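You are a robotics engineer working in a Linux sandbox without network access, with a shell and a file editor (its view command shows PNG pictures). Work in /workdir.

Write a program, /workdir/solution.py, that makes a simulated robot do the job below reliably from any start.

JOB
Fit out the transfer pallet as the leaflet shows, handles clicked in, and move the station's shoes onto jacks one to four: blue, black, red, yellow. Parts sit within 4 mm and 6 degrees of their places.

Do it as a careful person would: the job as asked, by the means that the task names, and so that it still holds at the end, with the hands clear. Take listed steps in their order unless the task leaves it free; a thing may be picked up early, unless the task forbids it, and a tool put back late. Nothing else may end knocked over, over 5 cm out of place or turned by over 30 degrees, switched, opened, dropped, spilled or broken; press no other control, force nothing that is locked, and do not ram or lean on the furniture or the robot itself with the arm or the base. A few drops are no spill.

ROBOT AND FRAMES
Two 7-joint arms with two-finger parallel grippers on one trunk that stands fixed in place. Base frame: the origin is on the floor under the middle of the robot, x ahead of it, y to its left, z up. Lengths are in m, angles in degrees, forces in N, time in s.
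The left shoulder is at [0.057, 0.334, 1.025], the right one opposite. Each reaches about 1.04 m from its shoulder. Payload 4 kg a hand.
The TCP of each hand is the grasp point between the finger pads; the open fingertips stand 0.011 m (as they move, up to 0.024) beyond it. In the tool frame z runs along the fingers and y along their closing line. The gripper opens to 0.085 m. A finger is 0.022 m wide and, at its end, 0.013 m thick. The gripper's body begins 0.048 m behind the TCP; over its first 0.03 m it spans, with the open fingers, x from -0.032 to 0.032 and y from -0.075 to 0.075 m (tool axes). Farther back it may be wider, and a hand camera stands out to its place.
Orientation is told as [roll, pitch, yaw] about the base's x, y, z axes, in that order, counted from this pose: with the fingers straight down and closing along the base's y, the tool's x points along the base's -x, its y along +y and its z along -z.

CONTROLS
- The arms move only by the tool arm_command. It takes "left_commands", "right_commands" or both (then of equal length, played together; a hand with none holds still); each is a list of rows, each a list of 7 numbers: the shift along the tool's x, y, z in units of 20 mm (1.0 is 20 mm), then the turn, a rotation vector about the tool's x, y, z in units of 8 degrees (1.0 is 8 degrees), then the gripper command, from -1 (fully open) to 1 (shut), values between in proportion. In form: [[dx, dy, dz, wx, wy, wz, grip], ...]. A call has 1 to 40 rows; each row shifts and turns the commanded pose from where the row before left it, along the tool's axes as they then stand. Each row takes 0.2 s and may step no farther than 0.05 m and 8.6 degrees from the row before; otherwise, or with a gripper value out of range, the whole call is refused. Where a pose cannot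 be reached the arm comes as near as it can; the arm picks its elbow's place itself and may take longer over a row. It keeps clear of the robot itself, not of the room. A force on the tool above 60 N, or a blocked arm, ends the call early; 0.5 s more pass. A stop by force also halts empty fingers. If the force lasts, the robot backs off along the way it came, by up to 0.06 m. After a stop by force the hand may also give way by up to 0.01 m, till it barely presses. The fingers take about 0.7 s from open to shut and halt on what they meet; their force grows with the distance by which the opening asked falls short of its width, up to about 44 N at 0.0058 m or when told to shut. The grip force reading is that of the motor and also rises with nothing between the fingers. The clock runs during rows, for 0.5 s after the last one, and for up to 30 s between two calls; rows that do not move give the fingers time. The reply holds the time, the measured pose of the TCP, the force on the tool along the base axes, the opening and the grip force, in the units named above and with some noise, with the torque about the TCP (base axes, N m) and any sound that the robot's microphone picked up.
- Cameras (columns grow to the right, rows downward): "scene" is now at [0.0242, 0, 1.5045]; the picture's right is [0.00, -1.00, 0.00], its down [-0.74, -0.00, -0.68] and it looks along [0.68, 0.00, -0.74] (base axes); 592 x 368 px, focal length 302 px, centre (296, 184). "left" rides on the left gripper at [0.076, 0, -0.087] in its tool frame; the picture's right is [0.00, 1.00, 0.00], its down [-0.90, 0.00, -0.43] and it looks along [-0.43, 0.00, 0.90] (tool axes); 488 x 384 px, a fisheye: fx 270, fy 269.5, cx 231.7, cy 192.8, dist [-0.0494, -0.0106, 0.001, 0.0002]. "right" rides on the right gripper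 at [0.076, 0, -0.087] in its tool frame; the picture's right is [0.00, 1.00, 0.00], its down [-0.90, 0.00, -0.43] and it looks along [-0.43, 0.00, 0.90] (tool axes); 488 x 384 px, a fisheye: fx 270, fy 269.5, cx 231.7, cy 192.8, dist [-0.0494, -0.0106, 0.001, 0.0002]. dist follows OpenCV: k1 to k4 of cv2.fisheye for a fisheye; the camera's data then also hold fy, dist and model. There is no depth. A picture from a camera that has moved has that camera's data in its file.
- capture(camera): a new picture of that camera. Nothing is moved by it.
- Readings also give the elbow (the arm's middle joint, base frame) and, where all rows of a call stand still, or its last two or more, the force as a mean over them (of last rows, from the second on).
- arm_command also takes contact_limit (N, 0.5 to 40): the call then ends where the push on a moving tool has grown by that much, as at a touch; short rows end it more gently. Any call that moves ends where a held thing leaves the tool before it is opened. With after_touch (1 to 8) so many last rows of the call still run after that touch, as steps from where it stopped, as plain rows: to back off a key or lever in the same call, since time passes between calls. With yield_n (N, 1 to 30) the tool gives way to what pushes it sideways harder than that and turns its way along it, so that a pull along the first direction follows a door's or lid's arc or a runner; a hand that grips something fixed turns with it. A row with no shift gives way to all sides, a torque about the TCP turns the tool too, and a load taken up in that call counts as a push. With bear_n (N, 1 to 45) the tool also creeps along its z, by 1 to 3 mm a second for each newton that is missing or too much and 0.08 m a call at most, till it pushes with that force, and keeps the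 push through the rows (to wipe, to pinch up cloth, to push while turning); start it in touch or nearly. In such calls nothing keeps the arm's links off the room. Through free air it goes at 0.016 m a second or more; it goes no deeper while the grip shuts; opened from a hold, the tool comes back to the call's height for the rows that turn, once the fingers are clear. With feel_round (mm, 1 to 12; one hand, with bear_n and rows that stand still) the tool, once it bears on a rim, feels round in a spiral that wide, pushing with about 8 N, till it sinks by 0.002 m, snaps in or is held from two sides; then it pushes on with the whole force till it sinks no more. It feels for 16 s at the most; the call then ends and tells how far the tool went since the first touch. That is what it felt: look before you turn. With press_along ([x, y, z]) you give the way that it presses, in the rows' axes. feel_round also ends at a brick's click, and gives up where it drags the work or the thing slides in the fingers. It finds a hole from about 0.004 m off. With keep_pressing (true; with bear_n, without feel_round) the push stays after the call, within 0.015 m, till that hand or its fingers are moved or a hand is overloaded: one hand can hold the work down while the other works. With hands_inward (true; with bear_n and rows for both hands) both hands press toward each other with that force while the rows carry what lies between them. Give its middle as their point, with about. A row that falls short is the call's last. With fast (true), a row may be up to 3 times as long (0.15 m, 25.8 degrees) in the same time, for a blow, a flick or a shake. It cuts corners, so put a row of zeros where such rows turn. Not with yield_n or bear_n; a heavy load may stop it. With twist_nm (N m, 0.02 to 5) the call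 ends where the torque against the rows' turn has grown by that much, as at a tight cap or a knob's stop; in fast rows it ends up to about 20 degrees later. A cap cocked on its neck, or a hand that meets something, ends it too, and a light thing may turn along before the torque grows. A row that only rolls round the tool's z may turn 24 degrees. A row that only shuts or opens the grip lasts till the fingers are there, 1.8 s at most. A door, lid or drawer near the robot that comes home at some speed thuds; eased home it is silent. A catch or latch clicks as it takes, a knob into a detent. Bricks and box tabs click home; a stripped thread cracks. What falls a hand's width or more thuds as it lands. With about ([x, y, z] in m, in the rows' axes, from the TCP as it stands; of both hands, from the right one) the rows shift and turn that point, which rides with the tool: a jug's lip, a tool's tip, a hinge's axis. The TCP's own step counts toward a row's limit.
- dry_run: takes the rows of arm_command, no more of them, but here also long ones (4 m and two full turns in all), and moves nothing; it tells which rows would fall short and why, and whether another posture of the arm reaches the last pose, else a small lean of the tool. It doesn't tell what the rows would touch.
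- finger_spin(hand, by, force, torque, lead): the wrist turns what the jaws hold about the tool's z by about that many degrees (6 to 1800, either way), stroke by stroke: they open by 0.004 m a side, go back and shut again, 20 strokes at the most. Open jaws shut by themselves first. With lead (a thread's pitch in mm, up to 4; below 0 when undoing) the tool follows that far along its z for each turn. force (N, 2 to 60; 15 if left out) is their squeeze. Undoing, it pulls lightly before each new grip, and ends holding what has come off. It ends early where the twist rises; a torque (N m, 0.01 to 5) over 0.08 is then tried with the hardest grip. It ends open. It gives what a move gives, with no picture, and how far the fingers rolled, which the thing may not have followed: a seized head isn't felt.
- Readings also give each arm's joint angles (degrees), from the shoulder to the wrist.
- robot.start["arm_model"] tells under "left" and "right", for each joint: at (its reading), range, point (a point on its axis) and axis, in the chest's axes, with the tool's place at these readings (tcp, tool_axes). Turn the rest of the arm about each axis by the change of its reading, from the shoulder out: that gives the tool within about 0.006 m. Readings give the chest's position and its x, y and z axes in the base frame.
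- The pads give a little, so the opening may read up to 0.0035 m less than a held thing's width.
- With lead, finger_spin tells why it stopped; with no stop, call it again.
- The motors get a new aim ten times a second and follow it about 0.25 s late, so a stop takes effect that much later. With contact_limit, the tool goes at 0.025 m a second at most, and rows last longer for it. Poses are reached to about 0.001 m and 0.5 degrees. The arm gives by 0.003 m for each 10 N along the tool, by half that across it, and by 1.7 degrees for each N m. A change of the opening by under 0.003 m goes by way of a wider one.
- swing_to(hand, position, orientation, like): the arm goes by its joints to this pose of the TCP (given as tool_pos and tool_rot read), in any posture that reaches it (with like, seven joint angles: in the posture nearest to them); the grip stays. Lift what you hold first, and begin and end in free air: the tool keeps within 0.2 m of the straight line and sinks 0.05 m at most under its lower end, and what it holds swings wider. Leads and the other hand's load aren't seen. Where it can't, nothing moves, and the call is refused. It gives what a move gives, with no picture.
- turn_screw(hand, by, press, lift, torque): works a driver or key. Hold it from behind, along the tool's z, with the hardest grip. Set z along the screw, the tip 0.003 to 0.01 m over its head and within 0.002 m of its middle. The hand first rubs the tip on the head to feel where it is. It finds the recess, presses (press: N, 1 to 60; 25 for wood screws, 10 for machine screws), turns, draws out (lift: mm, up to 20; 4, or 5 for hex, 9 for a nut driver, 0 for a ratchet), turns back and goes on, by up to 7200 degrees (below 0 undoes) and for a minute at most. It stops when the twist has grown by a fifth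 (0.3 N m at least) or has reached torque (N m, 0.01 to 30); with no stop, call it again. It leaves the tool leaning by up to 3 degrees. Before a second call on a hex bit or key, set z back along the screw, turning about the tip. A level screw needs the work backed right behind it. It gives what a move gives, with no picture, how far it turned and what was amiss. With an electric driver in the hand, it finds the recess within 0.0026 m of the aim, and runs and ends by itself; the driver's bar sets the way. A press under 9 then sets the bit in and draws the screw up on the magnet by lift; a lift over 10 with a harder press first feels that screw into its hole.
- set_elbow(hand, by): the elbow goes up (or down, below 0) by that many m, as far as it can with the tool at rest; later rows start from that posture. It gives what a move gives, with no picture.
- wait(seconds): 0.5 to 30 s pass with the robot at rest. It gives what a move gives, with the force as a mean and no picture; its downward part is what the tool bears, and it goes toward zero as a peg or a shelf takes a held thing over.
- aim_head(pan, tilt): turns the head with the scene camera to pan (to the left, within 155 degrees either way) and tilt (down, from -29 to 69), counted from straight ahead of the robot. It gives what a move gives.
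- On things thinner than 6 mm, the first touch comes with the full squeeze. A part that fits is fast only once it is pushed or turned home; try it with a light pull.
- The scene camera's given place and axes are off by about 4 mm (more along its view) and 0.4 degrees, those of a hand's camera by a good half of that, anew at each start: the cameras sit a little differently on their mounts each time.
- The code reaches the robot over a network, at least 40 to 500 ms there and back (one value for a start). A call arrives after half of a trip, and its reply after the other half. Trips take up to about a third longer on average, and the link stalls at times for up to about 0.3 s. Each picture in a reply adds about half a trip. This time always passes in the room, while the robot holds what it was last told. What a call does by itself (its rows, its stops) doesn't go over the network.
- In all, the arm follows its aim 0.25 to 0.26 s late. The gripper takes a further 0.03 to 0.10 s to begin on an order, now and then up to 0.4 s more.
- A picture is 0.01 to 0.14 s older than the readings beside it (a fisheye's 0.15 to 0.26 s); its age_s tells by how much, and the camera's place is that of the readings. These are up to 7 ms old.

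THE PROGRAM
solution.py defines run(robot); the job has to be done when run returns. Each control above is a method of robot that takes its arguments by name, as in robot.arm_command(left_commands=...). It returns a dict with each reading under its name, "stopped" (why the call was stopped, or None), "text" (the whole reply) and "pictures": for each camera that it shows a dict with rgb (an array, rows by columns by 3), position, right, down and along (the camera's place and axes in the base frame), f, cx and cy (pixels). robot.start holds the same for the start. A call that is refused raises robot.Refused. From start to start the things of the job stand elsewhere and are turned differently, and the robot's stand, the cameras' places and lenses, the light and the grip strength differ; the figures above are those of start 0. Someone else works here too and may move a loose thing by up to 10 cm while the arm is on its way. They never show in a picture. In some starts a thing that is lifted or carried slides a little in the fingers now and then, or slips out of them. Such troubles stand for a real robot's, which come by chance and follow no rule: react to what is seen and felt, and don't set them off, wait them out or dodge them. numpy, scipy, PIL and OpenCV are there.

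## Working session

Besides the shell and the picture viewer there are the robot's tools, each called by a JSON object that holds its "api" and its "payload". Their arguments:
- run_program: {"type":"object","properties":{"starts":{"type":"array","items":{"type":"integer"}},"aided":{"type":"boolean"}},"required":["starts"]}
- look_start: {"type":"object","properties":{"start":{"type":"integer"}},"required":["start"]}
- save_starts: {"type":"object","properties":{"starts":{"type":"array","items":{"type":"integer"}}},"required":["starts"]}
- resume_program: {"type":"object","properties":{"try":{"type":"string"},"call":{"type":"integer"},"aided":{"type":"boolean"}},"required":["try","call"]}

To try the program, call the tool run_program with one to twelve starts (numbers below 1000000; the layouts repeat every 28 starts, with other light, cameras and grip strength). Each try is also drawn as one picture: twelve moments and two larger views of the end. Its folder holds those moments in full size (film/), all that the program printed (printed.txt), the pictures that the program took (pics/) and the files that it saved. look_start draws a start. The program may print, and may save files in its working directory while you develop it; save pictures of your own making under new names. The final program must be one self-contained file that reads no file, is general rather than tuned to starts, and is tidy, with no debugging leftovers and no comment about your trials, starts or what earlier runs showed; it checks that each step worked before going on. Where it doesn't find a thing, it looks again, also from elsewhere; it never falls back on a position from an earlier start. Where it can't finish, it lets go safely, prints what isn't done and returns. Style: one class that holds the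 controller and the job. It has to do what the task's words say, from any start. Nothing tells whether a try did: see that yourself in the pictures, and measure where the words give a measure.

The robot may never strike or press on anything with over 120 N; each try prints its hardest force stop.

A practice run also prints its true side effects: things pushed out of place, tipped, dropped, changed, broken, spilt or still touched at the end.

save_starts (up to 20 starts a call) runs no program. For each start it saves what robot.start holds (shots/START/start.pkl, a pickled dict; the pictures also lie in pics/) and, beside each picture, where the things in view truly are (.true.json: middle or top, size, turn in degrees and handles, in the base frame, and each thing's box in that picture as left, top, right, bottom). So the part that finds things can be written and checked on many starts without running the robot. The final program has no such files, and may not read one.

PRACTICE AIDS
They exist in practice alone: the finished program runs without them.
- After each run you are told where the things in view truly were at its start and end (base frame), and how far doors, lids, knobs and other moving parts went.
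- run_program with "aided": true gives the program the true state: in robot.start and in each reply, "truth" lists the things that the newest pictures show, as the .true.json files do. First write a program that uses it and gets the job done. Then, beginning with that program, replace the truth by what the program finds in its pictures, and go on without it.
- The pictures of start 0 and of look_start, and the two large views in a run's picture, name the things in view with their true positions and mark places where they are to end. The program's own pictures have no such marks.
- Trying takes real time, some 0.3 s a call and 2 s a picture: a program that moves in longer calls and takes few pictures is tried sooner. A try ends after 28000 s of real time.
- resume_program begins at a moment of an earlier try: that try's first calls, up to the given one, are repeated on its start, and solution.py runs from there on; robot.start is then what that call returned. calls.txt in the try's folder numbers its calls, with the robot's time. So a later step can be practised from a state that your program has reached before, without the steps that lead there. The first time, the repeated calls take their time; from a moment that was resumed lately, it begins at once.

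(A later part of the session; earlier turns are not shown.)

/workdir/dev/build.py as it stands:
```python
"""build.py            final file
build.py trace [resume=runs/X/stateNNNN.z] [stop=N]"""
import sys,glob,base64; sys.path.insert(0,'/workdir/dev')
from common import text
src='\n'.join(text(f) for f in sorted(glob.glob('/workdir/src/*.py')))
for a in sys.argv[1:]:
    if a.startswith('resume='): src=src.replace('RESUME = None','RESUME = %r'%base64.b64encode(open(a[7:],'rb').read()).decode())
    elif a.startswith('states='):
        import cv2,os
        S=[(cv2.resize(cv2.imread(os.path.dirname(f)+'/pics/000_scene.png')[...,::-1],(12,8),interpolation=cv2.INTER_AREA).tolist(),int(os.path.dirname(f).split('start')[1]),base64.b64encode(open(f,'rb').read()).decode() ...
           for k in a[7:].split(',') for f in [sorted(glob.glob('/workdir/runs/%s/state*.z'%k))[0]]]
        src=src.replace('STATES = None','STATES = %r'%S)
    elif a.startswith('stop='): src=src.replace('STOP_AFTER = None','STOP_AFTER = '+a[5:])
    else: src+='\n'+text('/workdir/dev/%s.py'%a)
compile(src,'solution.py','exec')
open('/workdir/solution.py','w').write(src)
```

View /workdir/view/a.png

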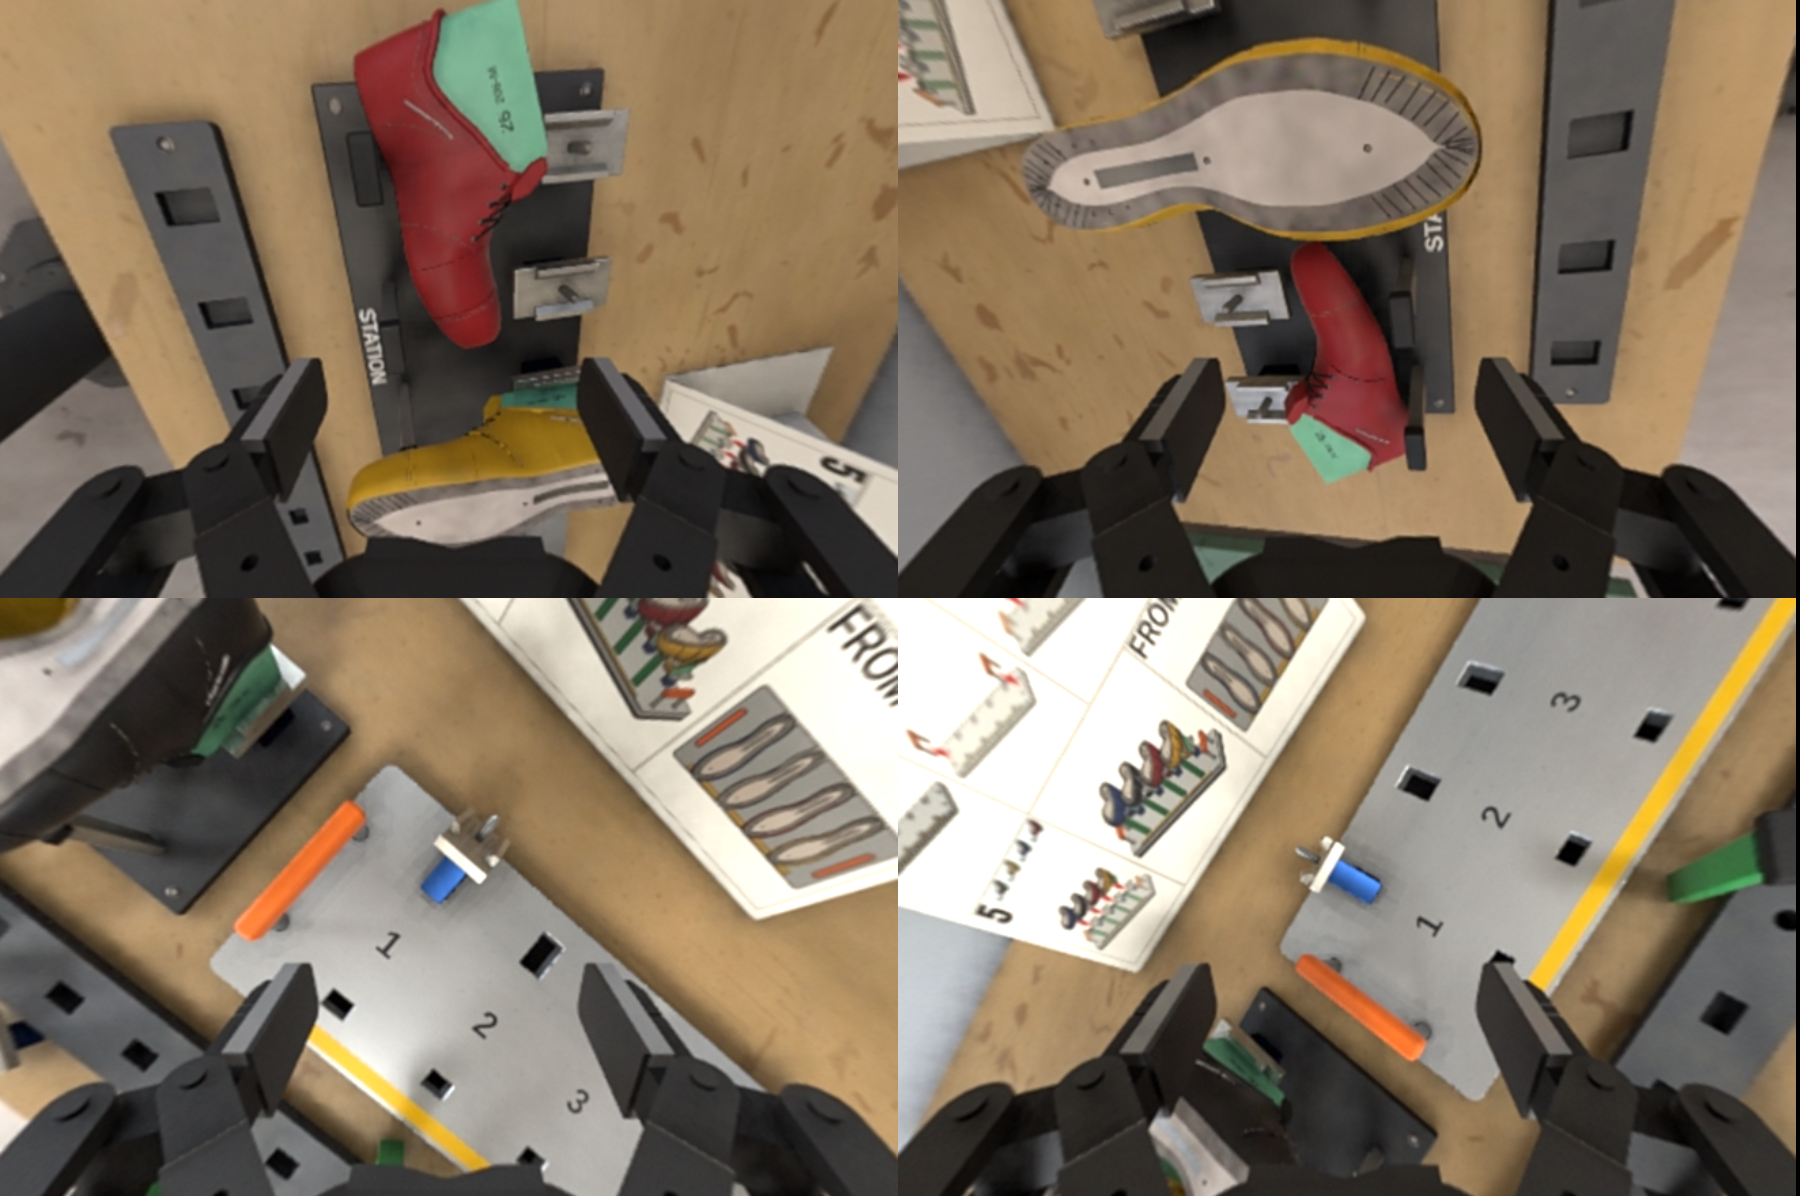

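```bash
cd /workdir; ls; wc -l src/*.py dev/build.py dev/trace.py; cat src/10_geometry.py src/20_models.py
```

```text
dev
pics
runs
shots
solution.py
src
start0
view
   202 src/10_geometry.py
   143 src/20_models.py
   291 src/30_vision.py
   110 src/35_find.py
   105 src/40_arm.py
   137 src/45_grips.py
   242 src/50_job.py
   519 src/55_job.py
    16 dev/build.py
   208 dev/trace.py
  1973 total
"""Fits out the shoe transfer pallet: handles, jack posts, toe rests, then the four shoes.

Every thing has a small mesh. It is found by colour in the hand cameras' pictures and placed exactly by
fitting the mesh's edges. A part goes to its place in one hand, or from hand to hand where one arm
cannot do both ends of the move. Poses are 4 x 4 matrices in metres; meshes are drawn in millimetres.
"""
from contextlib import suppress
from functools import lru_cache
from itertools import product
from types import SimpleNamespace

import cv2
import numpy as np
from scipy.ndimage import gaussian_filter, maximum_filter, minimum_filter1d
from scipy.spatial import cKDTree
from scipy.spatial.transform import Rotation

MM = 0.001
UP = np.array([0.0, 0.0, 1.0])


# ---------------------------------------------------------------- poses

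def pose(position=(0, 0, 0), rotation=np.eye(3)):
    """One pose or, like most of the helpers below, a whole array of them."""
    matrix = np.zeros(np.broadcast_shapes(np.shape(position)[:-1], np.shape(rotation)[:-2]) + (4, 4))
    matrix[..., :3, :3], matrix[..., :3, 3], matrix[..., 3, 3] = rotation, position, 1
    return matrix


def turn(axes, *degrees):
    angles = np.stack(np.broadcast_arrays(*degrees), axis=-1)
    return Rotation.from_euler(axes, angles.reshape(-1, len(axes)), degrees=True).as_matrix().reshape(*angles.shape[:-1], 3, 3)


def spin(vector):
    return Rotation.from_rotvec(vector).as_matrix()


def spin_of(rotation):
    return Rotation.from_matrix(rotation).as_rotvec()


def inverse(frame):
    return pose(-(frame[..., None, :3, 3] @ frame[..., :3, :3])[..., 0, :], frame[..., :3, :3].swapaxes(-1, -2))


def carry(frame, points):
    origin = frame[..., :3, 3].reshape(*frame.shape[:-2], *[1] * (np.ndim(points) - 1), 3)
    return np.asarray(points) @ frame[..., :3, :3].swapaxes(-1, -2) + origin


def shifted(frame, by):
    return pose(frame[..., :3, 3] + by, frame[..., :3, :3])


def backed(tool, distance):
    return shifted(tool, -distance * tool[..., :3, 2])


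def unit(vectors):
    return vectors / (np.linalg.norm(vectors, axis=-1, keepdims=True) + 1e-12)


def apart(a, b):
    """Distance (m) and angle (degrees) between two poses."""
    return np.linalg.norm(a[:3, 3] - b[:3, 3]), np.degrees(np.linalg.norm(spin_of(a[:3, :3].T @ b[:3, :3])))


def heading(frame):
    return np.degrees(np.arctan2(frame[1, 0], frame[0, 0]))


def pointing(tilt, azimuth=0.0, twist=0.0):
    """Tool axes tilted from straight down toward the azimuth; with no twist the camera is on top."""
    return turn('ZY', azimuth, -tilt) @ np.diag([1.0, -1.0, -1.0]) @ turn('z', twist)


def directions(count):
    """Unit vectors spread evenly over the sphere, from straight up to straight down."""
    z, around = np.linspace(1, -1, count), np.arange(count) * np.pi * (3 - 5 ** 0.5)
    return np.c_[np.sqrt(1 - z * z) * np.cos(around), np.sqrt(1 - z * z) * np.sin(around), z]


WAYS = directions(150)
ATTITUDES = turn('ZYZ', np.arange(0, 360, 15)[:, None], -np.degrees(np.arccos(WAYS[:, 2])),
                 -np.degrees(np.arctan2(WAYS[:, 1], WAYS[:, 0]))).reshape(-1, 3, 3)


# ---------------------------------------------------------------- meshes

PAINTS = ('wood', 'room', 'red', 'orange', 'yellow', 'green', 'mint', 'blue', 'black', 'slate', 'steel', 'grey', 'white',
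          'navy', 'leather', 'paper', 'mirror')


def loft(rings, paint, ends=None):
    """Closed solid through rings of points; paint is one colour or one for each patch between the rings."""
    rings = np.asarray(rings, float)
    count, around = rings.shape[:2]
    paint = np.broadcast_to(paint, (count - 1, around))
    faces = []
    for i, k in product(range(count - 1), range(around)):
        a, b, c, d = rings[i, k], rings[i, (k + 1) % around], rings[i + 1, (k + 1) % around], rings[i + 1, k]
        faces += [((a, b, c), paint[i, k]), ((a, c, d), paint[i, k])]
    for k in range(around):
        faces.append(((rings[0].mean(0), rings[0, (k + 1) % around], rings[0, k]), ends or paint[0, k]))
        faces.append(((rings[-1].mean(0), rings[-1, k], rings[-1, (k + 1) % around]), ends or paint[-1, k]))
    outward = sum(np.linalg.det(corners) for corners, _ in faces) > 0
    return [(corners if outward else corners[::-1], colour) for corners, colour in faces]


def rectangle(length, width, x=0.0, y=0.0):
    return np.array([(-1, -1), (1, -1), (1, 1), (-1, 1)]) * (length / 2, width / 2) + (x, y)


def circle(diameter, x=0.0, y=0.0):
    angles = np.arange(12) * np.pi / 6
    return np.c_[np.cos(angles), np.sin(angles)] * diameter * 0.508 + (x, y)


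def level(outline, z):
    return np.c_[outline, np.full(len(outline), z)]


def prism(outline, bottom, top, paint, ends=None):
    return loft([level(outline, bottom), level(outline, top)], paint, ends)


def pillow(length, width, bottom, top, radius, paint):
    """A box with rounded edges."""
    core = np.repeat(rectangle(length - 2 * radius, width - 2 * radius), 3, axis=0)
    outward = turn('z', np.add.outer((180, 270, 0, 90), (0, 45, 90)).ravel())[:, :2, 0] * np.tile((1, 1.04, 1), 4)[:, None]
    profile = [(0.0, 0.0), (0.735, 0.265), (1.0, 1.0)]
    return loft([level(core + out * radius * outward, bottom + up * radius) for out, up in profile]
                + [level(core + out * radius * outward, top - up * radius) for out, up in profile[::-1]], paint)


def mark(outline, z, paint):
    """A flat patch that faces up."""
    ring = level(outline, z)
    return [((ring.mean(0), ring[k - 1], ring[k]), paint) for k in range(len(ring))]


def mesh(*solids, grain=4.0):
    """Triangles, points along their edges and points spread over the surface, all in metres."""
    faces = [face for solid in solids for face in solid]
    corners = np.array([face[0] for face in faces])
    normals = np.cross(corners[:, 1] - corners[:, 0], corners[:, 2] - corners[:, 0])
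    areas = np.linalg.norm(normals, axis=1) / 2
    real = areas > 1e-3
    corners, normals, areas = corners[real], unit(normals[real]), areas[real]
    paints = np.array([PAINTS.index(face[1]) for face in faces])[real]
    shared = {}
    for face, k in product(range(len(corners)), range(3)):
        ends = sorted(tuple(end) for end in corners[face, [k - 1, k]].round(3))
        shared.setdefault(tuple(ends), []).append(face)
    points, tangents, sides, sharp = [], [], [], []
    for (a, b), pair in shared.items():
        first, second = pair[0], pair[-1]
        facing = normals[first] @ normals[second]
        marked = first == second or paints[first] != paints[second] or facing < 0.6
        if marked or facing < 0.99999:
            step = np.subtract(b, a)
            count = max(1, round(np.linalg.norm(step) / (0.6 * grain)))
            points += [a + step * (i + 0.5) / count for i in range(count)]
            tangents += [unit(step)] * count
            sides += [(first, second)] * count
            sharp += [marked] * count
    chance = np.random.default_rng(0)
    owner = np.searchsorted(np.cumsum(areas), np.arange(0.5, areas.sum() / grain ** 2) * grain ** 2)
    skin = np.einsum('nk,nkd->nd', chance.dirichlet((1, 1, 1), len(owner)), corners[owner])
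    vertices = np.unique(corners.reshape(-1, 3).round(3), axis=0)
    inside = cKDTree(np.array(points)[sharp]).query(skin)[0] > 0.5 * grain
    groups = [np.flatnonzero(inside & (paints[owner] == paint)) for paint in np.unique(paints[owner[inside]])]
    probes = np.concatenate([group[thinned(skin[group], max(10, 220 * len(group) // inside.sum()))] for group in groups])
    shown = [np.maximum(normals[owner[probes]] @ way, 0) * ~hidden(way, skin[probes] * MM, corners * MM) for way in WAYS]
    return SimpleNamespace(
        corners=corners * MM, normals=normals, paints=paints, vertices=vertices * MM,
        middle=(vertices.min(0) + vertices.max(0)) / 2 * MM, radius=np.linalg.norm(np.ptp(vertices, axis=0)) / 2 * MM,
        edge=np.array(points) * MM, warp=np.zeros((len(points), 3)), tangents=np.array(tangents), sides=np.array(sides), sharp=np.array(sharp),
        grain=grain, skin=np.r_[skin, vertices] * MM, probes=(skin[probes] * MM).astype(np.float32), probe_paints=paints[owner[probes]],
        shown=np.array(shown, np.float32) / np.sum(shown, axis=1).mean())


def thinned(points, count):
    """Indices of so many points that lie far from one another."""
    chosen, distance = [0], np.full(len(points), np.inf)
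    for _ in range(min(count, len(points)) - 1):
        distance = np.minimum(distance, np.linalg.norm(points - points[chosen[-1]], axis=1))
        chosen.append(distance.argmax())
    return np.array(chosen)


def hidden(eye, points, corners, slack=0.0012):
    """Which points lie behind a triangle as seen from the eye."""
    a, b, c = (corners - eye).transpose(1, 0, 2)
    volume = np.einsum('ij,ij->i', a, np.cross(b, c))
    a, b, c, volume = (value[volume < 0] for value in (a, b, c, volume))
    rays = points - eye
    rays = rays - slack * unit(rays)
    u, v, w = (rays @ (np.cross(p, q) / volume[:, None]).T for p, q in ((b, c), (c, a), (a, b)))
    return ((u > 0) & (v > 0) & (w > 0) & (u + v + w > 1)).any(axis=1)

# ---------------------------------------------------------------- the things

BENCH_HEIGHT = 0.74                     # m; nominal, until it has been measured
BAYS = (132, 44, -44, -132)             # y of jacks one to four on the pallet and on the station
POST_X, REST_X, HANDLE_Y, LEG_X = 58, -58, 197, 40
PALLET_HEIGHT, RACK_HEIGHT, STATION_HEIGHT = 24, 18, 6
SOCKET_DEPTH, STATION_SINK, PLATE_TOP = 14, 10.5, 49
SHOE_ORDER = ('blue', 'black', 'red', 'yellow')

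# A lasted shoe, sole up, from toe to heel, with its origin at the thimble's mouth. For each section: x, then
# (y, z) of the insole's edge, the feather edge, the widest place, the flank, the collar and the top's edge on
# one side, and y of the same six on the other side.
SHOE_SECTIONS = np.array([
@@SHOE@@])


def shoe_solids(colour):
    rings = []
    for x, *rest in SHOE_SECTIONS:
        outer, heights, inner = rest[:12:2], rest[1:12:2], rest[12:]
        ring = list(zip(inner[::-1], heights[::-1])) + list(zip(outer, heights))
        rings.append([(x, y, z) for y, z in ring])
    crown = ['mint' if x > -47 else colour for x in SHOE_SECTIONS[:-1, 0]]
    sole = ['white' if -140 < x < 20 else 'grey' for x in SHOE_SECTIONS[:-1, 0]]
    paint = [[top, colour, colour, colour, 'grey', middle, 'grey', colour, colour, colour, top, top]
             for top, middle in zip(crown, sole)]
    thimble = [(corners[::-1], black) for corners, black in mark(circle(7.5), -0.1, 'black')]
    return [loft(rings, paint), thimble]


def post_solids(x=0.0, y=0.0, z=0.0):
    """A jack post; the origin of each small part is the middle of its foot."""
    solids = [prism(rectangle(27.5, 17.5, x, y), z, z + 41, 'navy'), prism(rectangle(67.4, 35.2, x, y), z + 41, z + 48.6, 'mirror', 'steel'),
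              loft([level(circle(across, x, y), z + up) for across, up in ((6.5, 48.6), (6.5, 65.3), (3.2, 67.3))], 'mirror')]
    for side in (-1, 1):
        solids.append(loft([level(rectangle(41, 7.6, x, y + side * 13.7), z + 48.65),
                            level(rectangle(41, 3.8, x, y + side * 15.6), z + 55)], 'mirror', 'steel'))
    return solids


def rest_solids():
    return [prism(rectangle(11.3, 17.5), 0, 89, 'green'), pillow(12, 30, 89, 97, 2.3, 'slate')]


def handle_solids():
    return [pillow(96, 14, 46, 61, 3.5, 'orange')] + [prism(circle(10, x), 0, 46, 'slate') for x in (-LEG_X, LEG_X)]


def pallet_solids():
    """Its origin is the middle of its top."""
    holes = [rectangle(29, 20, POST_X, y) for y in BAYS] + [rectangle(13, 19, REST_X, y) for y in BAYS]
    holes += [circle(11, x, y) for x in (-LEG_X, LEG_X) for y in (-HANDLE_Y, HANDLE_Y)]
    slab = prism(rectangle(183.6, 430), -PALLET_HEIGHT, 0, 'paper', 'steel')
    return [slab, mark(rectangle(10.4, 340, -82.5), 0.05, 'yellow'), *(mark(hole, 0.05, 'slate') for hole in holes)]


def station_solids():
    """Its origin is on its plate, between the jacks and the toe rests."""
    solids = [prism(rectangle(178, 343, 7.5), -STATION_HEIGHT, 0, 'slate')]
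    for y in BAYS:
        solids += post_solids(POST_X, y, -STATION_SINK)
        solids += [prism(rectangle(11.3, 17.5, REST_X, y), 0, 89 - STATION_SINK, 'mirror'),
                   prism(rectangle(11, 29, REST_X, y), 89 - STATION_SINK, 96.5 - STATION_SINK, 'slate')]
    return solids


def rack_solids():
    """Its origin is the middle of its top."""
    return [prism(rectangle(50, 783), -RACK_HEIGHT, 0, 'slate')]


def leaflet_solids():
    """A tent card; its origin is the middle of its front foot."""
    return [loft([[(-6, y, 0), (148, y, 262), (250, y, 0)] for y in (-211, 211)], 'paper')]


@lru_cache(maxsize=None)
def shape_of(name):
    """The mesh of a part, of a fixture, or of a shoe by its paint."""
    if name in PAINTS:
        return mesh(*shoe_solids(name), grain=4.0)
    solids, grain = {'handle': (handle_solids, 3), 'post': (post_solids, 3), 'rest': (rest_solids, 3), 'pallet': (pallet_solids, 6),
                     'station': (station_solids, 5), 'rack': (rack_solids, 7), 'leaflet': (leaflet_solids, 11)}[name]
    return mesh(*solids(), grain=grain)


# ---------------------------------------------------------------- the hands

CAMERA = pose((0.076, 0.0, -0.087), turn('YZ', -25.5, 90))
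WIDEST = 0.085


def fingertip(width):
    """How far the fingertips stand beyond the TCP at an opening."""
    return (np.sqrt(57.1 ** 2 - (width / MM / 2 - 5) ** 2) - 32) * MM


@lru_cache(maxsize=None)
def hand_blocks(opening):
    """The hand at an opening (whole mm) as boxes in the tool frame: their frames and half sizes, pads first."""
    half, tip = opening / 2, fingertip(opening * MM) / MM
    joint = np.array([half + 7.8, tip - 44.7])
    knuckle, root, drive = joint + (17.9, -6.3), np.array([12.7, -76.7]), np.array([30.6, -83.2])
    swing = np.arctan2(37.6, 43.0) - np.arctan2(*(joint - root))
    elbow = drive + turn('z', np.degrees(swing))[:2, :2] @ (31.5, -3.8)
    bars = [((half + 3.5, tip - 34), (half + 3.5, tip - 3.5), 3.5, 11), ((half + 8.5, tip - 8), (half + 15, tip - 38), 4.5, 7.5),
            (joint, knuckle, 6, 8), (root, joint, 6.5, 19.5), (elbow, elbow + (6, 47), 7, 14), (drive, elbow, 7, 9)]
    blocks = []
    for (start, end, thick, wide), side in product(bars, (1, -1)):
        start, end = np.multiply(start, (side, 1)), np.multiply(end, (side, 1))
        lean = -np.degrees(np.arctan2(*(end - start)))
        blocks.append((pose(np.r_[0, (start + end) / 2] * MM, turn('x', lean)),
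                       (wide, thick, np.linalg.norm(end - start) / 2 + thick)))
    blocks += [(pose((0, 0, -0.075)), (30, 36, 16)), (pose((0, 0, -0.118)), (39, 41, 27)),
               (pose((0, 0, -0.240)), (47, 47, 95)), (pose((0.056, 0, -0.152)), (19, 48, 17)),
               (CAMERA @ pose((0, 0, -0.017)), (20, 20, 16)), (pose((0.052, 0, -0.116)), (22, 14, 12))]
    return np.array([frame for frame, _ in blocks]), np.array([size for _, size in blocks]) * MM


def boxes(frames, halves, paint):
    """The triangles of some boxes, and points spread over their faces."""
    cube = np.array([corners for corners, _ in prism(rectangle(2, 2), -1, 1, paint)])
    corners, skin = [], []
    for frame, half in zip(frames, halves):
        lattice = np.array(list(product(*(np.linspace(-1, 1, 2 + int(size / 0.009)) for size in half))))
        corners += [carry(frame, cube * half)]
        skin += [carry(frame, lattice[np.abs(lattice).max(axis=1) == 1] * half)]
    corners = np.concatenate(corners)
    return SimpleNamespace(corners=corners, paints=np.full(len(corners), PAINTS.index(paint)), skin=np.concatenate(skin))


@lru_cache(maxsize=None)
def hand_shape(opening):
    return boxes(*hand_blocks(opening), 'black')


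def limb(start, end):
    """A link of an arm as a shape and its pose."""
    along = unit(end - start)
    across = unit(np.cross(along, (1, 2, 3)))
    return (boxes([pose()], [(0.055, 0.055, np.linalg.norm(end - start) / 2 + 0.05)], 'paper'),
            pose((start + end) / 2, np.c_[across, np.cross(along, across), along]))
```

```bash
cd /workdir; cat src/30_vision.py src/35_find.py
```

```text
# ---------------------------------------------------------------- pictures

WOOD = np.array([160.0, 130.0, 92.0])


def ramp(value, low, high):
    return np.clip((value - low) / (high - low), 0, 1)


def likenesses(image):
    """For each of the PAINTS, how much each pixel looks like it (0 to 255)."""
    hue, saturation, value = cv2.split(cv2.cvtColor(cv2.GaussianBlur(image, (0, 0), 0.7) / 255, cv2.COLOR_RGB2HSV))

    def near(centre, full, none):
        return ramp(np.abs((hue - centre + 180) % 360 - 180), none, full)

    lit, pale = ramp(value, 0.06, 0.14), ramp(saturation, 0.36, 0.24)
    dim = ramp(saturation * value, 0.13, 0.08)
    maps = {
        'wood': near(33, 8, 14) * ramp(saturation, 0.22, 0.32) * ramp(saturation, 0.72, 0.62) * ramp(value, 0.15, 0.28),
        'room': np.full_like(hue, 0.75),
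        'red': near(355, 12, 20) * ramp(saturation, 0.40, 0.55) * lit,
        'orange': near(17, 8, 13) * ramp(saturation - 0.2 * ramp(hue, 19, 27), 0.32, 0.45) * ramp(value, 0.12, 0.25),
        'yellow': near(43, 8, 13) * ramp(saturation, 0.56, 0.68) * lit,
        'green': near(120, 30, 50) * ramp(saturation, 0.20, 0.38) * lit,
        'mint': near(145, 30, 50) * ramp(saturation, 0.12, 0.24) * lit,
        'blue': near(222, 20, 35) * ramp(saturation, 0.28, 0.45) * ramp(value, 0.03, 0.08),
        'black': dim * ramp(value, 0.34, 0.20),
        'slate': dim * ramp(value, 0.52, 0.40),
        'steel': pale * ramp(value, 0.24, 0.42),
        'grey': pale * ramp(value, 0.14, 0.26),
        'white': pale * ramp(value, 0.24, 0.46)}
    maps['mirror'] = 0.55 + 0.45 * np.maximum(pale, dim)
    maps['paper'] = 1 - maps['wood']
    maps['navy'] = np.maximum(maps['blue'], maps['black'])
    maps['leather'] = np.max([maps[colour] for colour in SHOE_ORDER], axis=0)
    return np.array([(255 * maps[paint]).astype(np.uint8) for paint in PAINTS])


def woody(image):
    hue, saturation, value = cv2.split(cv2.cvtColor(image / 255, cv2.COLOR_RGB2HSV))
    return (np.abs(hue - 34) < 9) & (saturation > 0.28) & (saturation < 0.58) & (value > 0.25)


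def develop(picture, gain):
    """A picture without its lens's distortion, its colours balanced on the bench's wood where enough of that shows."""
    image = picture['rgb'].astype(np.float32)
    lens = np.array([[picture['f'], 0, picture['cx']], [0, picture.get('fy', picture['f']), picture['cy']], [0, 0, 1]])
    valid = np.ones(image.shape[:2], np.uint8)
    wood = woody(image)
    if wood.mean() > 0.04:
        gain = (WOOD / np.median(image[wood], axis=0)).astype(np.float32)
    if 'dist' in picture:
        flat = np.array([[lens[0, 0], 0, 330], [0, lens[0, 0], 225], [0, 0, 1]])
        maps = cv2.fisheye.initUndistortRectifyMap(lens, np.array(picture['dist'], float), np.eye(3), flat, (660, 440), cv2.CV_32FC1)
        image, valid, lens = cv2.remap(image, *maps, cv2.INTER_CUBIC), cv2.remap(valid, *maps, cv2.INTER_NEAREST), flat
        valid &= cv2.circle(np.zeros_like(valid), (330, 225), int(1.3 * flat[0, 0]), 1, -1)
    image = np.maximum(image, 0) * gain
    valid = cv2.erode(valid, np.ones((5, 5)), borderValue=0) > 0
    patches, labels, sizes, _ = cv2.connectedComponentsWithStats(cv2.erode(woody(image).astype(np.uint8), np.ones((3, 3))))
    bench = np.zeros(valid.shape, np.uint8)
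    large = np.isin(labels, [k for k in range(1, patches) if sizes[k, cv2.CC_STAT_AREA] > 150])
    if large.any():
        cv2.fillConvexPoly(bench, cv2.convexHull(cv2.findNonZero(large.astype(np.uint8))), 1)
    return SimpleNamespace(image=image, focal=lens[0, 0], centre=lens[:2, 2], valid=valid, gain=gain,
                           ground=1 - bench, colours=likenesses(image))


def pixels_of(view, local):
    return local[..., :2] / np.maximum(local[..., 2:], 0.002) * view.focal + view.centre.astype(local.dtype)


def project(view, points):
    """Pixels of base-frame points; the view's frame has x to the right, y down and z along the sight."""
    return pixels_of(view, carry(inverse(view.frame), points))


def cells_of(view, local):
    """Flat indices of the pixels that show points of the view's frame; those outside land on its invalid border."""
    rows, columns = view.valid.shape
    pixels = pixels_of(view, local) + 0.5
    return np.clip(pixels[..., 1], 0, rows - 1).astype(np.int32) * columns + np.clip(pixels[..., 0], 0, columns - 1).astype(np.int32)


def in_sight(view, points, slack=0.004):
    local = carry(inverse(view.frame), points)
    return (local[..., 2] > 0.01) & (local[..., 2] < view.depth.ravel()[cells_of(view, local)] + slack)


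def expect(view, things):
    """Draws the known things and the hands into a view: how far off they are and how well they explain each pixel."""
    placed = [(thing.shape, thing.frame) for thing in things if thing.frame is not None] + view.hands
    corners = np.concatenate([carry(inverse(view.frame) @ frame, shape.corners) for shape, frame in placed])
    paints = np.concatenate([shape.paints for shape, _ in placed])
    normals = np.cross(corners[:, 1] - corners[:, 0], corners[:, 2] - corners[:, 0])
    offsets = (normals * corners[:, 0]).sum(axis=1)
    outlines = (16 * pixels_of(view, corners)).astype(np.int32)
    drawn = np.flatnonzero((offsets < 0) & (corners[..., 2].min(axis=1) > 0.004) & (outlines.max(axis=1) > 0).all(axis=1)
                           & (outlines.min(axis=1) < 16 * np.array(view.valid.shape[::-1])).all(axis=1))
    face = np.full(view.valid.shape, len(corners), np.int32)
    for k in drawn[np.argsort(-corners[drawn, :, 2].max(axis=1))].tolist():
        cv2.fillConvexPoly(face, outlines[k], k, cv2.LINE_4, 4)
    planes = np.r_[normals / np.minimum(offsets, -1e-15)[:, None], [(0, 0, 0.1)]].astype(np.float32)
    across, down = ((np.arange(size, dtype=np.float32) - np.float32(middle)) / np.float32(view.focal)
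                    for size, middle in zip(face.shape[::-1], view.centre))
    nearness = planes[:, 0][face] * across + planes[:, 1][face] * down[:, None] + planes[:, 2][face]
    depth = np.maximum(1 / np.maximum(nearness, 0.1), np.r_[corners[..., 2].min(axis=1), 0].astype(np.float32)[face])
    view.depth = cv2.erode(np.where(view.valid, depth, np.float32(0)), np.ones((3, 3)))
    paint = np.where(face < len(corners), np.r_[paints, 0][face], view.ground)
    view.explained = np.take_along_axis(view.colours, paint[None], 0)[0]
    return view


# ---------------------------------------------------------------- finding a thing by its colours

def probed(view, shape, frames):
    """For each pose and probe of a mesh: how much it shows (1 in all for a whole view), how like its paint its pixel
    is, and how well that pixel is explained already."""
    eye = carry(inverse(frames), view.frame[:3, 3]) - shape.middle
    points = carry((inverse(view.frame) @ frames).astype(np.float32), shape.probes)
    cells = cells_of(view, points)
    weight = shape.shown[(eye @ WAYS.T).argmax(axis=1)] * ((points[..., 2] < view.depth.ravel()[cells] + 0.006) & (points[..., 2] > 0.01))
    return (weight, view.colours.ravel()[cells + shape.probe_paints * view.valid.size] / np.float32(255),
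            view.explained.ravel()[cells] / np.float32(255))


def evidence(views, shape, frames):
    """For each pose, how much better the mesh explains the pixels it covers than what is known does."""
    return sum((weight * (like - explained - 0.08)).sum(axis=1) for weight, like, explained in (probed(view, shape, frames) for view in views))


def resemblance(views, shape, frame, paints=PAINTS):
    """How like their paints the mesh's visible patches of these paints are, and how much of them shows."""
    weight, like, _ = np.concatenate([probed(view, shape, frame[None]) for view in views], axis=1)
    weight = weight * np.isin(shape.probe_paints, [PAINTS.index(paint) for paint in paints])
    return (weight * like).sum() / (weight.sum() + 0.002), weight.sum()


def climb(merit, starts, middle, errors, rounds=(60, 30, 16, 10, 6, 4, 3)):
    """Improves the best of many starting poses by trying ever smaller random changes; returns the best few."""
    chance = np.random.default_rng(len(starts))
    frames, merits = starts, merit(starts)
    for number, keep in enumerate(rounds):
        frames = frames[np.argsort(-merits)[:keep]]
        steps = chance.normal(size=(len(frames), 20 + 8 * number, 6)) * errors * 0.75 ** number
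        steps[:, 0] = 0
        centres = carry(frames, middle)[:, None]
        turns = spin(steps[..., 3:].reshape(-1, 3)).reshape(*steps.shape[:2], 3, 3)
        tried = pose(centres + steps[..., :3], turns) @ pose(-centres) @ frames[:, None]
        scores = merit(tried.reshape(-1, 4, 4)).reshape(steps.shape[:2])
        frames, merits = tried[np.arange(len(frames)), scores.argmax(axis=1)], scores.max(axis=1)
    return frames[np.argsort(-merits)]


def clusters(views, paints, grid, spread, count):
    """The places in a grid of points where most views show one of the paints and nothing known accounts for it."""
    votes, voters = np.zeros((2, *grid.shape[:3]), np.float32)
    for view in views:
        fresh = np.maximum(view.colours[[PAINTS.index(paint) for paint in paints]].max(axis=0).astype(np.float32) - view.explained, 0)
        local = carry(inverse(view.frame), grid)
        cells = cells_of(view, local)
        seen = (local[..., 2] > 0.02) & (local[..., 2] < view.depth.ravel()[cells])
        votes += seen * np.sqrt(cv2.blur(fresh / 255, (5, 5)).ravel()[cells].clip(0, 1))
        voters += seen
    density = gaussian_filter((votes / (voters + 0.7)) ** 4, spread, mode='nearest')
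    peaks = (density == maximum_filter(density, 5)) & (density > 0.002)
    return grid[peaks][np.argsort(-density[peaks])[:count]]


# ---------------------------------------------------------------- placing a thing by its edges

def sample(image, pixels):
    return cv2.remap(image, pixels.astype(np.float32), None, cv2.INTER_LINEAR, borderMode=cv2.BORDER_REPLICATE)


def edge_matches(view, shape, frame, reach):
    """Pairs the visible edges of a mesh with edges in the picture that lie within reach pixels across them."""
    eye = carry(inverse(frame), view.frame[:3, 3])
    facing = (np.einsum('ij,ij->i', shape.normals, eye - shape.corners[:, 0]) > 0)[shape.sides]
    index = np.flatnonzero((facing[:, 0] != facing[:, 1]) | (shape.sharp & facing[:, 0]))
    index = index[in_sight(view, carry(frame, shape.edge[index]))]
    index = index[~hidden(eye, shape.edge[index], shape.corners)]
    if not len(index):
        return None
    points, facing = carry(frame, shape.edge[index] + shape.warp[index]), facing[index]
    near = np.where(facing[:, 0], shape.sides[index, 0], shape.sides[index, 1])
    far = shape.sides[index].sum(axis=1) - near
    pixels = project(view, points)
    along = project(view, points + MM * shape.tangents[index] @ frame[:3, :3].T) - pixels
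    normals = unit(along[:, ::-1] * (1, -1))
    inward = project(view, points + 0.05 * (carry(frame, shape.corners[near].mean(axis=1)) - points)) - pixels
    normals *= -np.sign(np.einsum('ij,ij->i', normals, inward) + 1e-12)[:, None]
    offsets = np.arange(-reach - 2, reach + 2.1, 0.5)
    line = pixels[:, None] + offsets[:, None] * normals[:, None]
    profile = sum(sample(view.image, line + side * unit(along)[:, None]) for side in (-1, 0, 1)) / 3
    strength = np.linalg.norm(profile[:, 2:] - profile[:, :-2], axis=2)[:, 3:-3]
    inner, outer = np.zeros((2, *line.shape[:2]))
    for paint in set(shape.paints[near]) | set(shape.paints[far]):
        likeness = sample(view.colours[paint], line) / 255
        inner[shape.paints[near] == paint] = likeness[shape.paints[near] == paint]
        outer[shape.paints[far] == paint] = likeness[shape.paints[far] == paint]
    beyond = np.where((facing.all(axis=1) & (near != far))[:, None], outer[:, 8:], 1 - inner[:, 8:])
    likely = (0.1 + 0.9 * inner[:, :-8]) * (0.4 + 0.6 * beyond)
    offsets = offsets[4:-4]
    merit = np.sqrt(strength) * likely * np.exp(-0.5 * (offsets / (0.9 * reach)) ** 2)
    merit[:, 1:-1] *= (strength[:, 1:-1] >= strength[:, :-2]) & (strength[:, 1:-1] >= strength[:, 2:])
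    best, row = 1 + merit[:, 1:-1].argmax(axis=1), np.arange(len(index))
    before, peak, after = (strength[row, best + k] for k in (-1, 0, 1))
    miss = offsets[best] + np.clip(0.25 * (after - before) / (2 * peak - before - after + 1e-6), -0.25, 0.25)
    slope = np.stack([((project(view, points + 0.1 * MM * axis) - pixels) * normals).sum(axis=1) for axis in np.eye(3)], 1)
    scale = view.focal * MM / np.linalg.norm(points - view.frame[:3, 3], axis=1)
    return SimpleNamespace(index=index, points=points, slope=slope / (0.1 * MM), miss=miss, scale=scale,
                           weight=ramp(peak, 3, 14) * likely[row, best] * (merit[row, best] > 0),
                           length=np.minimum(np.linalg.norm(along, axis=1) / scale, 1))


def robust(found, reach):
    """Least-squares weights of edge matches. Far ones count less, and so do very close views, where the mesh's own errors show."""
    weight = found.weight * found.length / (1 + (found.miss / max(0.5, 0.35 * reach)) ** 2) ** 1.5
    return weight / (1 + (0.55 * found.scale) ** 4) ** 0.5


def nudged(frame, twist, axes):
    """The frame shifted along and turned about the given axes."""
    return axes @ pose(twist[:3], spin(twist[3:])) @ inverse(axes) @ frame


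def twist_rows(found, axes):
    local = found.slope @ axes[:3, :3]
    return np.c_[local, np.cross(carry(inverse(axes), found.points), local)]


def leeway(*values):
    """Expected errors: three shifts in mm and three turns in degrees."""
    return np.r_[np.multiply(values[:3], MM), np.radians(values[3:])]


def fit(views, shape, start, errors, axes=None, reaches=(8, 6, 4, 3, 2, 2)):
    """Moves a mesh onto its edges in the views. Returns the pose and the share of its edges that agree."""
    axes = pose(carry(start, shape.middle)) if axes is None else axes
    frame, twist, agreeing = start, np.zeros(6), 0.0
    for reach in reaches:
        matches = [found for found in (edge_matches(view, shape, frame, reach) for view in views) if found]
        if not matches:
            return frame, 0.0
        normal, gradient = np.diag(errors ** -2.0), -twist / errors ** 2
        for found in matches:
            rows, weight = twist_rows(found, shifted(axes, axes[:3, :3] @ twist[:3])), robust(found, reach)
            normal, gradient = normal + rows.T * weight @ rows, gradient + rows.T * weight @ found.miss
        twist = twist + np.linalg.solve(normal, gradient)
        frame = nudged(start, twist, axes)
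        agreeing = (sum((found.length * np.sqrt(found.weight) * (np.abs(found.miss) < 0.8 + 0.4 * found.scale)).sum() for found in matches)
                    / (5 + sum(found.length.sum() for found in matches)))
    return frame, agreeing


def as_seen(view, shape, frame):
    """The mesh with its edges drawn onto those that a picture shows at a known pose, which takes out the mesh's own errors."""
    found, warp = edge_matches(view, shape, frame, 4), shape.warp.copy()
    if found:
        warp[found.index] = found.slope @ frame[:3, :3] * ((found.weight > 0.02) * found.miss / (found.slope ** 2).sum(axis=1))[:, None]
    return SimpleNamespace(**{**vars(shape), 'warp': warp})


def edge_shift(view, shape, before, after):
    """By how many pixels a mesh's visible edges move across themselves from one pose to another."""
    found = edge_matches(view, shape, after, 2)
    return np.abs((found.slope * (found.points - carry(before @ inverse(after), found.points))).sum(axis=1) * found.weight).max() if found else 0.0


def calibrate(views, shape, start):
    """Fits a level mesh and the mounting of the cameras together. Returns the mesh's pose and each camera's error."""
    cameras = sorted({view.camera for view in views})
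    errors = np.r_[leeway(30, 30, 10, 0.02, 0.02, 5), np.tile(leeway(3, 3, 5, 0.3, 0.3, 0.3), len(cameras)),
                   np.tile(leeway(0.4, 0.4, 0.4, 0.06, 0.06, 0.06), len(views))]
    axes, state = pose(start[:3, 3]), np.zeros(len(errors))
    blocks = np.arange(len(errors)).reshape(-1, 6)
    for reach in (14, 10, 7, 5, 3, 2, 2, 2):
        normal, gradient = np.diag(errors ** -2.0), -state / errors ** 2
        for view, own in zip(views, blocks[1 + len(cameras):]):
            mount, trial = blocks[1 + cameras.index(view.camera)], SimpleNamespace(**vars(view))
            trial.frame = nudged(view.frame, state[mount] + state[own], view.frame)
            found = edge_matches(trial, shape, nudged(start, state[:6], axes), reach)
            if found:
                rows, weight = np.zeros((len(found.miss), len(errors))), robust(found, reach)
                rows[:, :6] = twist_rows(found, axes)
                rows[:, mount] = rows[:, own] = -twist_rows(found, trial.frame)
                normal, gradient = normal + rows.T * weight @ rows, gradient + rows.T * weight @ found.miss
        state = state + np.linalg.solve(normal, gradient)
    return nudged(start, state[:6], axes), {camera: pose(state[own[:3]], spin(state[own[3:]])) for camera, own in zip(cameras, blocks[1:])}

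# ---------------------------------------------------------------- searching the bench

TELLTALES = {'shoe': ('red', 'yellow', 'blue', 'white', 'mint'), 'handle': ('orange',), 'rest': ('green',), 'post': ('steel', 'navy')}
SURE, STILL, PLAIN = 0.52, 0.46, 0.72     # least quality of a find; least match of a known thing; a match beyond doubt
CELL = 0.005
PLAN = np.stack(np.meshgrid(np.arange(0.2, 1.4, CELL), np.arange(-1.1, 1.1, CELL), [0.0], indexing='ij'), axis=-1)[:, :, 0]


def plan_cells(points):
    """Where points lie in maps of the room as seen from above."""
    index = ((points[..., :2] - PLAN[0, 0, :2]) / CELL + 0.5).astype(int)
    return index[..., 0].clip(0, PLAN.shape[0] - 1), index[..., 1].clip(0, PLAN.shape[1] - 1)


def bench_map(views, height):
    """How far each cell of the plan lies inside the outline of the wooden top."""
    wood = np.zeros(PLAN.shape[:2], np.uint8)
    for view in views:
        cells = cells_of(view, carry(inverse(view.frame), PLAN + UP * height))
        wood |= (view.colours[PAINTS.index('wood')].ravel()[cells] > 200) & view.valid.ravel()[cells]
    _, labels, sizes, _ = cv2.connectedComponentsWithStats(cv2.morphologyEx(wood, cv2.MORPH_OPEN, np.ones((3, 3))))
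    top = (labels == 1 + sizes[1:, cv2.CC_STAT_AREA].argmax()).astype(np.uint8)
    cv2.fillConvexPoly(top, cv2.convexHull(cv2.findNonZero(top)), 1)
    return CELL * (cv2.distanceTransform(top, cv2.DIST_L2, 3) - cv2.distanceTransform(1 - top, cv2.DIST_L2, 3))


def nearest_views(views, point, count=5):
    """The closest views that show the neighbourhood of a point."""
    around = point + 0.02 * WAYS[:75:5]
    showing = [view for view in views if in_sight(view, around).mean() > 0.3]
    return sorted(showing, key=lambda view: np.linalg.norm(view.frame[:3, 3] - point))[:count]


def judged(views, shape, frame, agreeing):
    """A pose, how much of the thing shows, how well colours and edges match, and how sure a find it would be."""
    like, covered = resemblance(views, shape, frame)
    gained = evidence(views, shape, frame[None])[0] / (covered + 0.1)
    return SimpleNamespace(frame=frame, covered=covered, like=like, agreeing=agreeing, match=0.5 * like + 0.5 * agreeing,
                           quality=0.25 * like + 0.25 * gained + 0.5 * agreeing)


def merit_of(found):
    return found.quality * min(found.covered, 4) ** 0.3


def refine(views, shape, start, reaches=(8, 6, 4, 3, 2, 2)):
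    """Fits a resting thing near a pose, and sets it exactly upright if its edges allow that."""
    frame, agreeing = fit(views, shape, start, leeway(6, 6, 6, 8, 8, 8), reaches=reaches)
    if frame[2, 2] > 0.94:
        straight = pose(carry(frame, shape.middle), turn('z', heading(frame))) @ pose(-shape.middle)
        straight, share = fit(views, shape, straight, leeway(3, 3, 3, 0.01, 0.01, 5), reaches=(5, 3, 2, 2))
        if share > agreeing - 0.06:
            frame, agreeing = straight, share
    return judged(views, shape, frame, agreeing)


def track(views, shape, start, errors, axes=None):
    """Refits a thing in close views; where that fits poorly, other starts within its leeway are tried too."""
    axes = pose(carry(start, shape.middle)) if axes is None else axes

    def fitted(frame):
        return judged(views, shape, *fit(views, shape, frame, errors, axes, reaches=(14, 9, 6, 4, 3, 2, 2)))

    best = fitted(start)
    if best.match < PLAIN:
        twists = np.random.default_rng(0).normal(size=(1500, 6)) * errors * 1.5
        starts = axes @ pose(twists[:, :3], spin(twists[:, 3:])) @ inverse(axes) @ start
        other = max(map(fitted, starts[np.argsort(-evidence(views, shape, starts))[:4]]), key=merit_of)
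        best = other if merit_of(other) > merit_of(best) + 0.03 else best
    return best


def find_fixture(views, shape, telltale, height, nearest, farthest):
    """A level thing that faces the robot, with its origin at a height and between two distances ahead."""
    def merit(frames):
        return evidence(views, shape, frames)

    def fitted(frame):
        seen = judged(views, shape, *fit(views, shape, frame, leeway(20, 20, 0.2, 0.01, 0.01, 4), reaches=(12, 8, 5, 3, 2)))
        seen.quality *= 0.5 + 0.5 * resemblance(views, shape, seen.frame, [telltale])[0]
        return seen

    places = list(product(np.arange(nearest, farthest, 0.02), np.arange(-0.65, 0.65, 0.03), [height]))
    starts = pose(np.array(places)[:, None], turn('z', np.arange(-20, 21, 10))).reshape(-1, 4, 4)
    starts, found = starts[np.argsort(-merit(starts))], []
    while len(starts) and len(found) < 6:
        close = np.linalg.norm(starts[:, :3, 3] - starts[0, :3, 3], axis=1) < 0.12
        found.append(fitted(climb(merit, starts[close][:12], shape.middle, leeway(10, 15, 0, 0, 0, 3), rounds=(12, 6, 4, 2, 1, 1))[0]))
        starts = starts[~close]
    for sideways, angle in ((0, 4), (20, 0), (0, 7), (10, 2), (10, -2)):
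        best = max(found, key=merit_of).frame
        found += [fitted(best @ pose((0, side * sideways * MM, 0), turn('z', side * angle))) for side in (1, -1)]
    return max(found, key=merit_of)


def find_near(views, shape, point, paint, bench):
    """The best pose, in any attitude, of a thing that shows a paint at about that point."""
    own = shape.probe_paints == PAINTS.index('leather' if paint in SHOE_ORDER else paint)
    outline = shape.vertices[thinned(shape.vertices, 30)]

    def merit(frames):
        lowest = carry(frames, outline)[..., 2].min(axis=1) - bench
        return evidence(views, shape, frames) - len(views) * (ramp(lowest, 0, -0.03) + 0.3 * ramp(lowest, 0.025, 0.15))

    starts = pose(point, ATTITUDES) @ pose(-shape.probes[own].mean(axis=0))
    resting = shifted(starts, UP * (bench - carry(starts, outline)[..., 2].min(axis=1))[:, None])
    spread = 3 + 80 * shape.radius
    frames = climb(merit, np.r_[starts[::2], resting], shape.middle, leeway(spread, spread, spread, 9, 9, 9))
    return max((refine(views, shape, frame) for frame in frames), key=merit_of)
```

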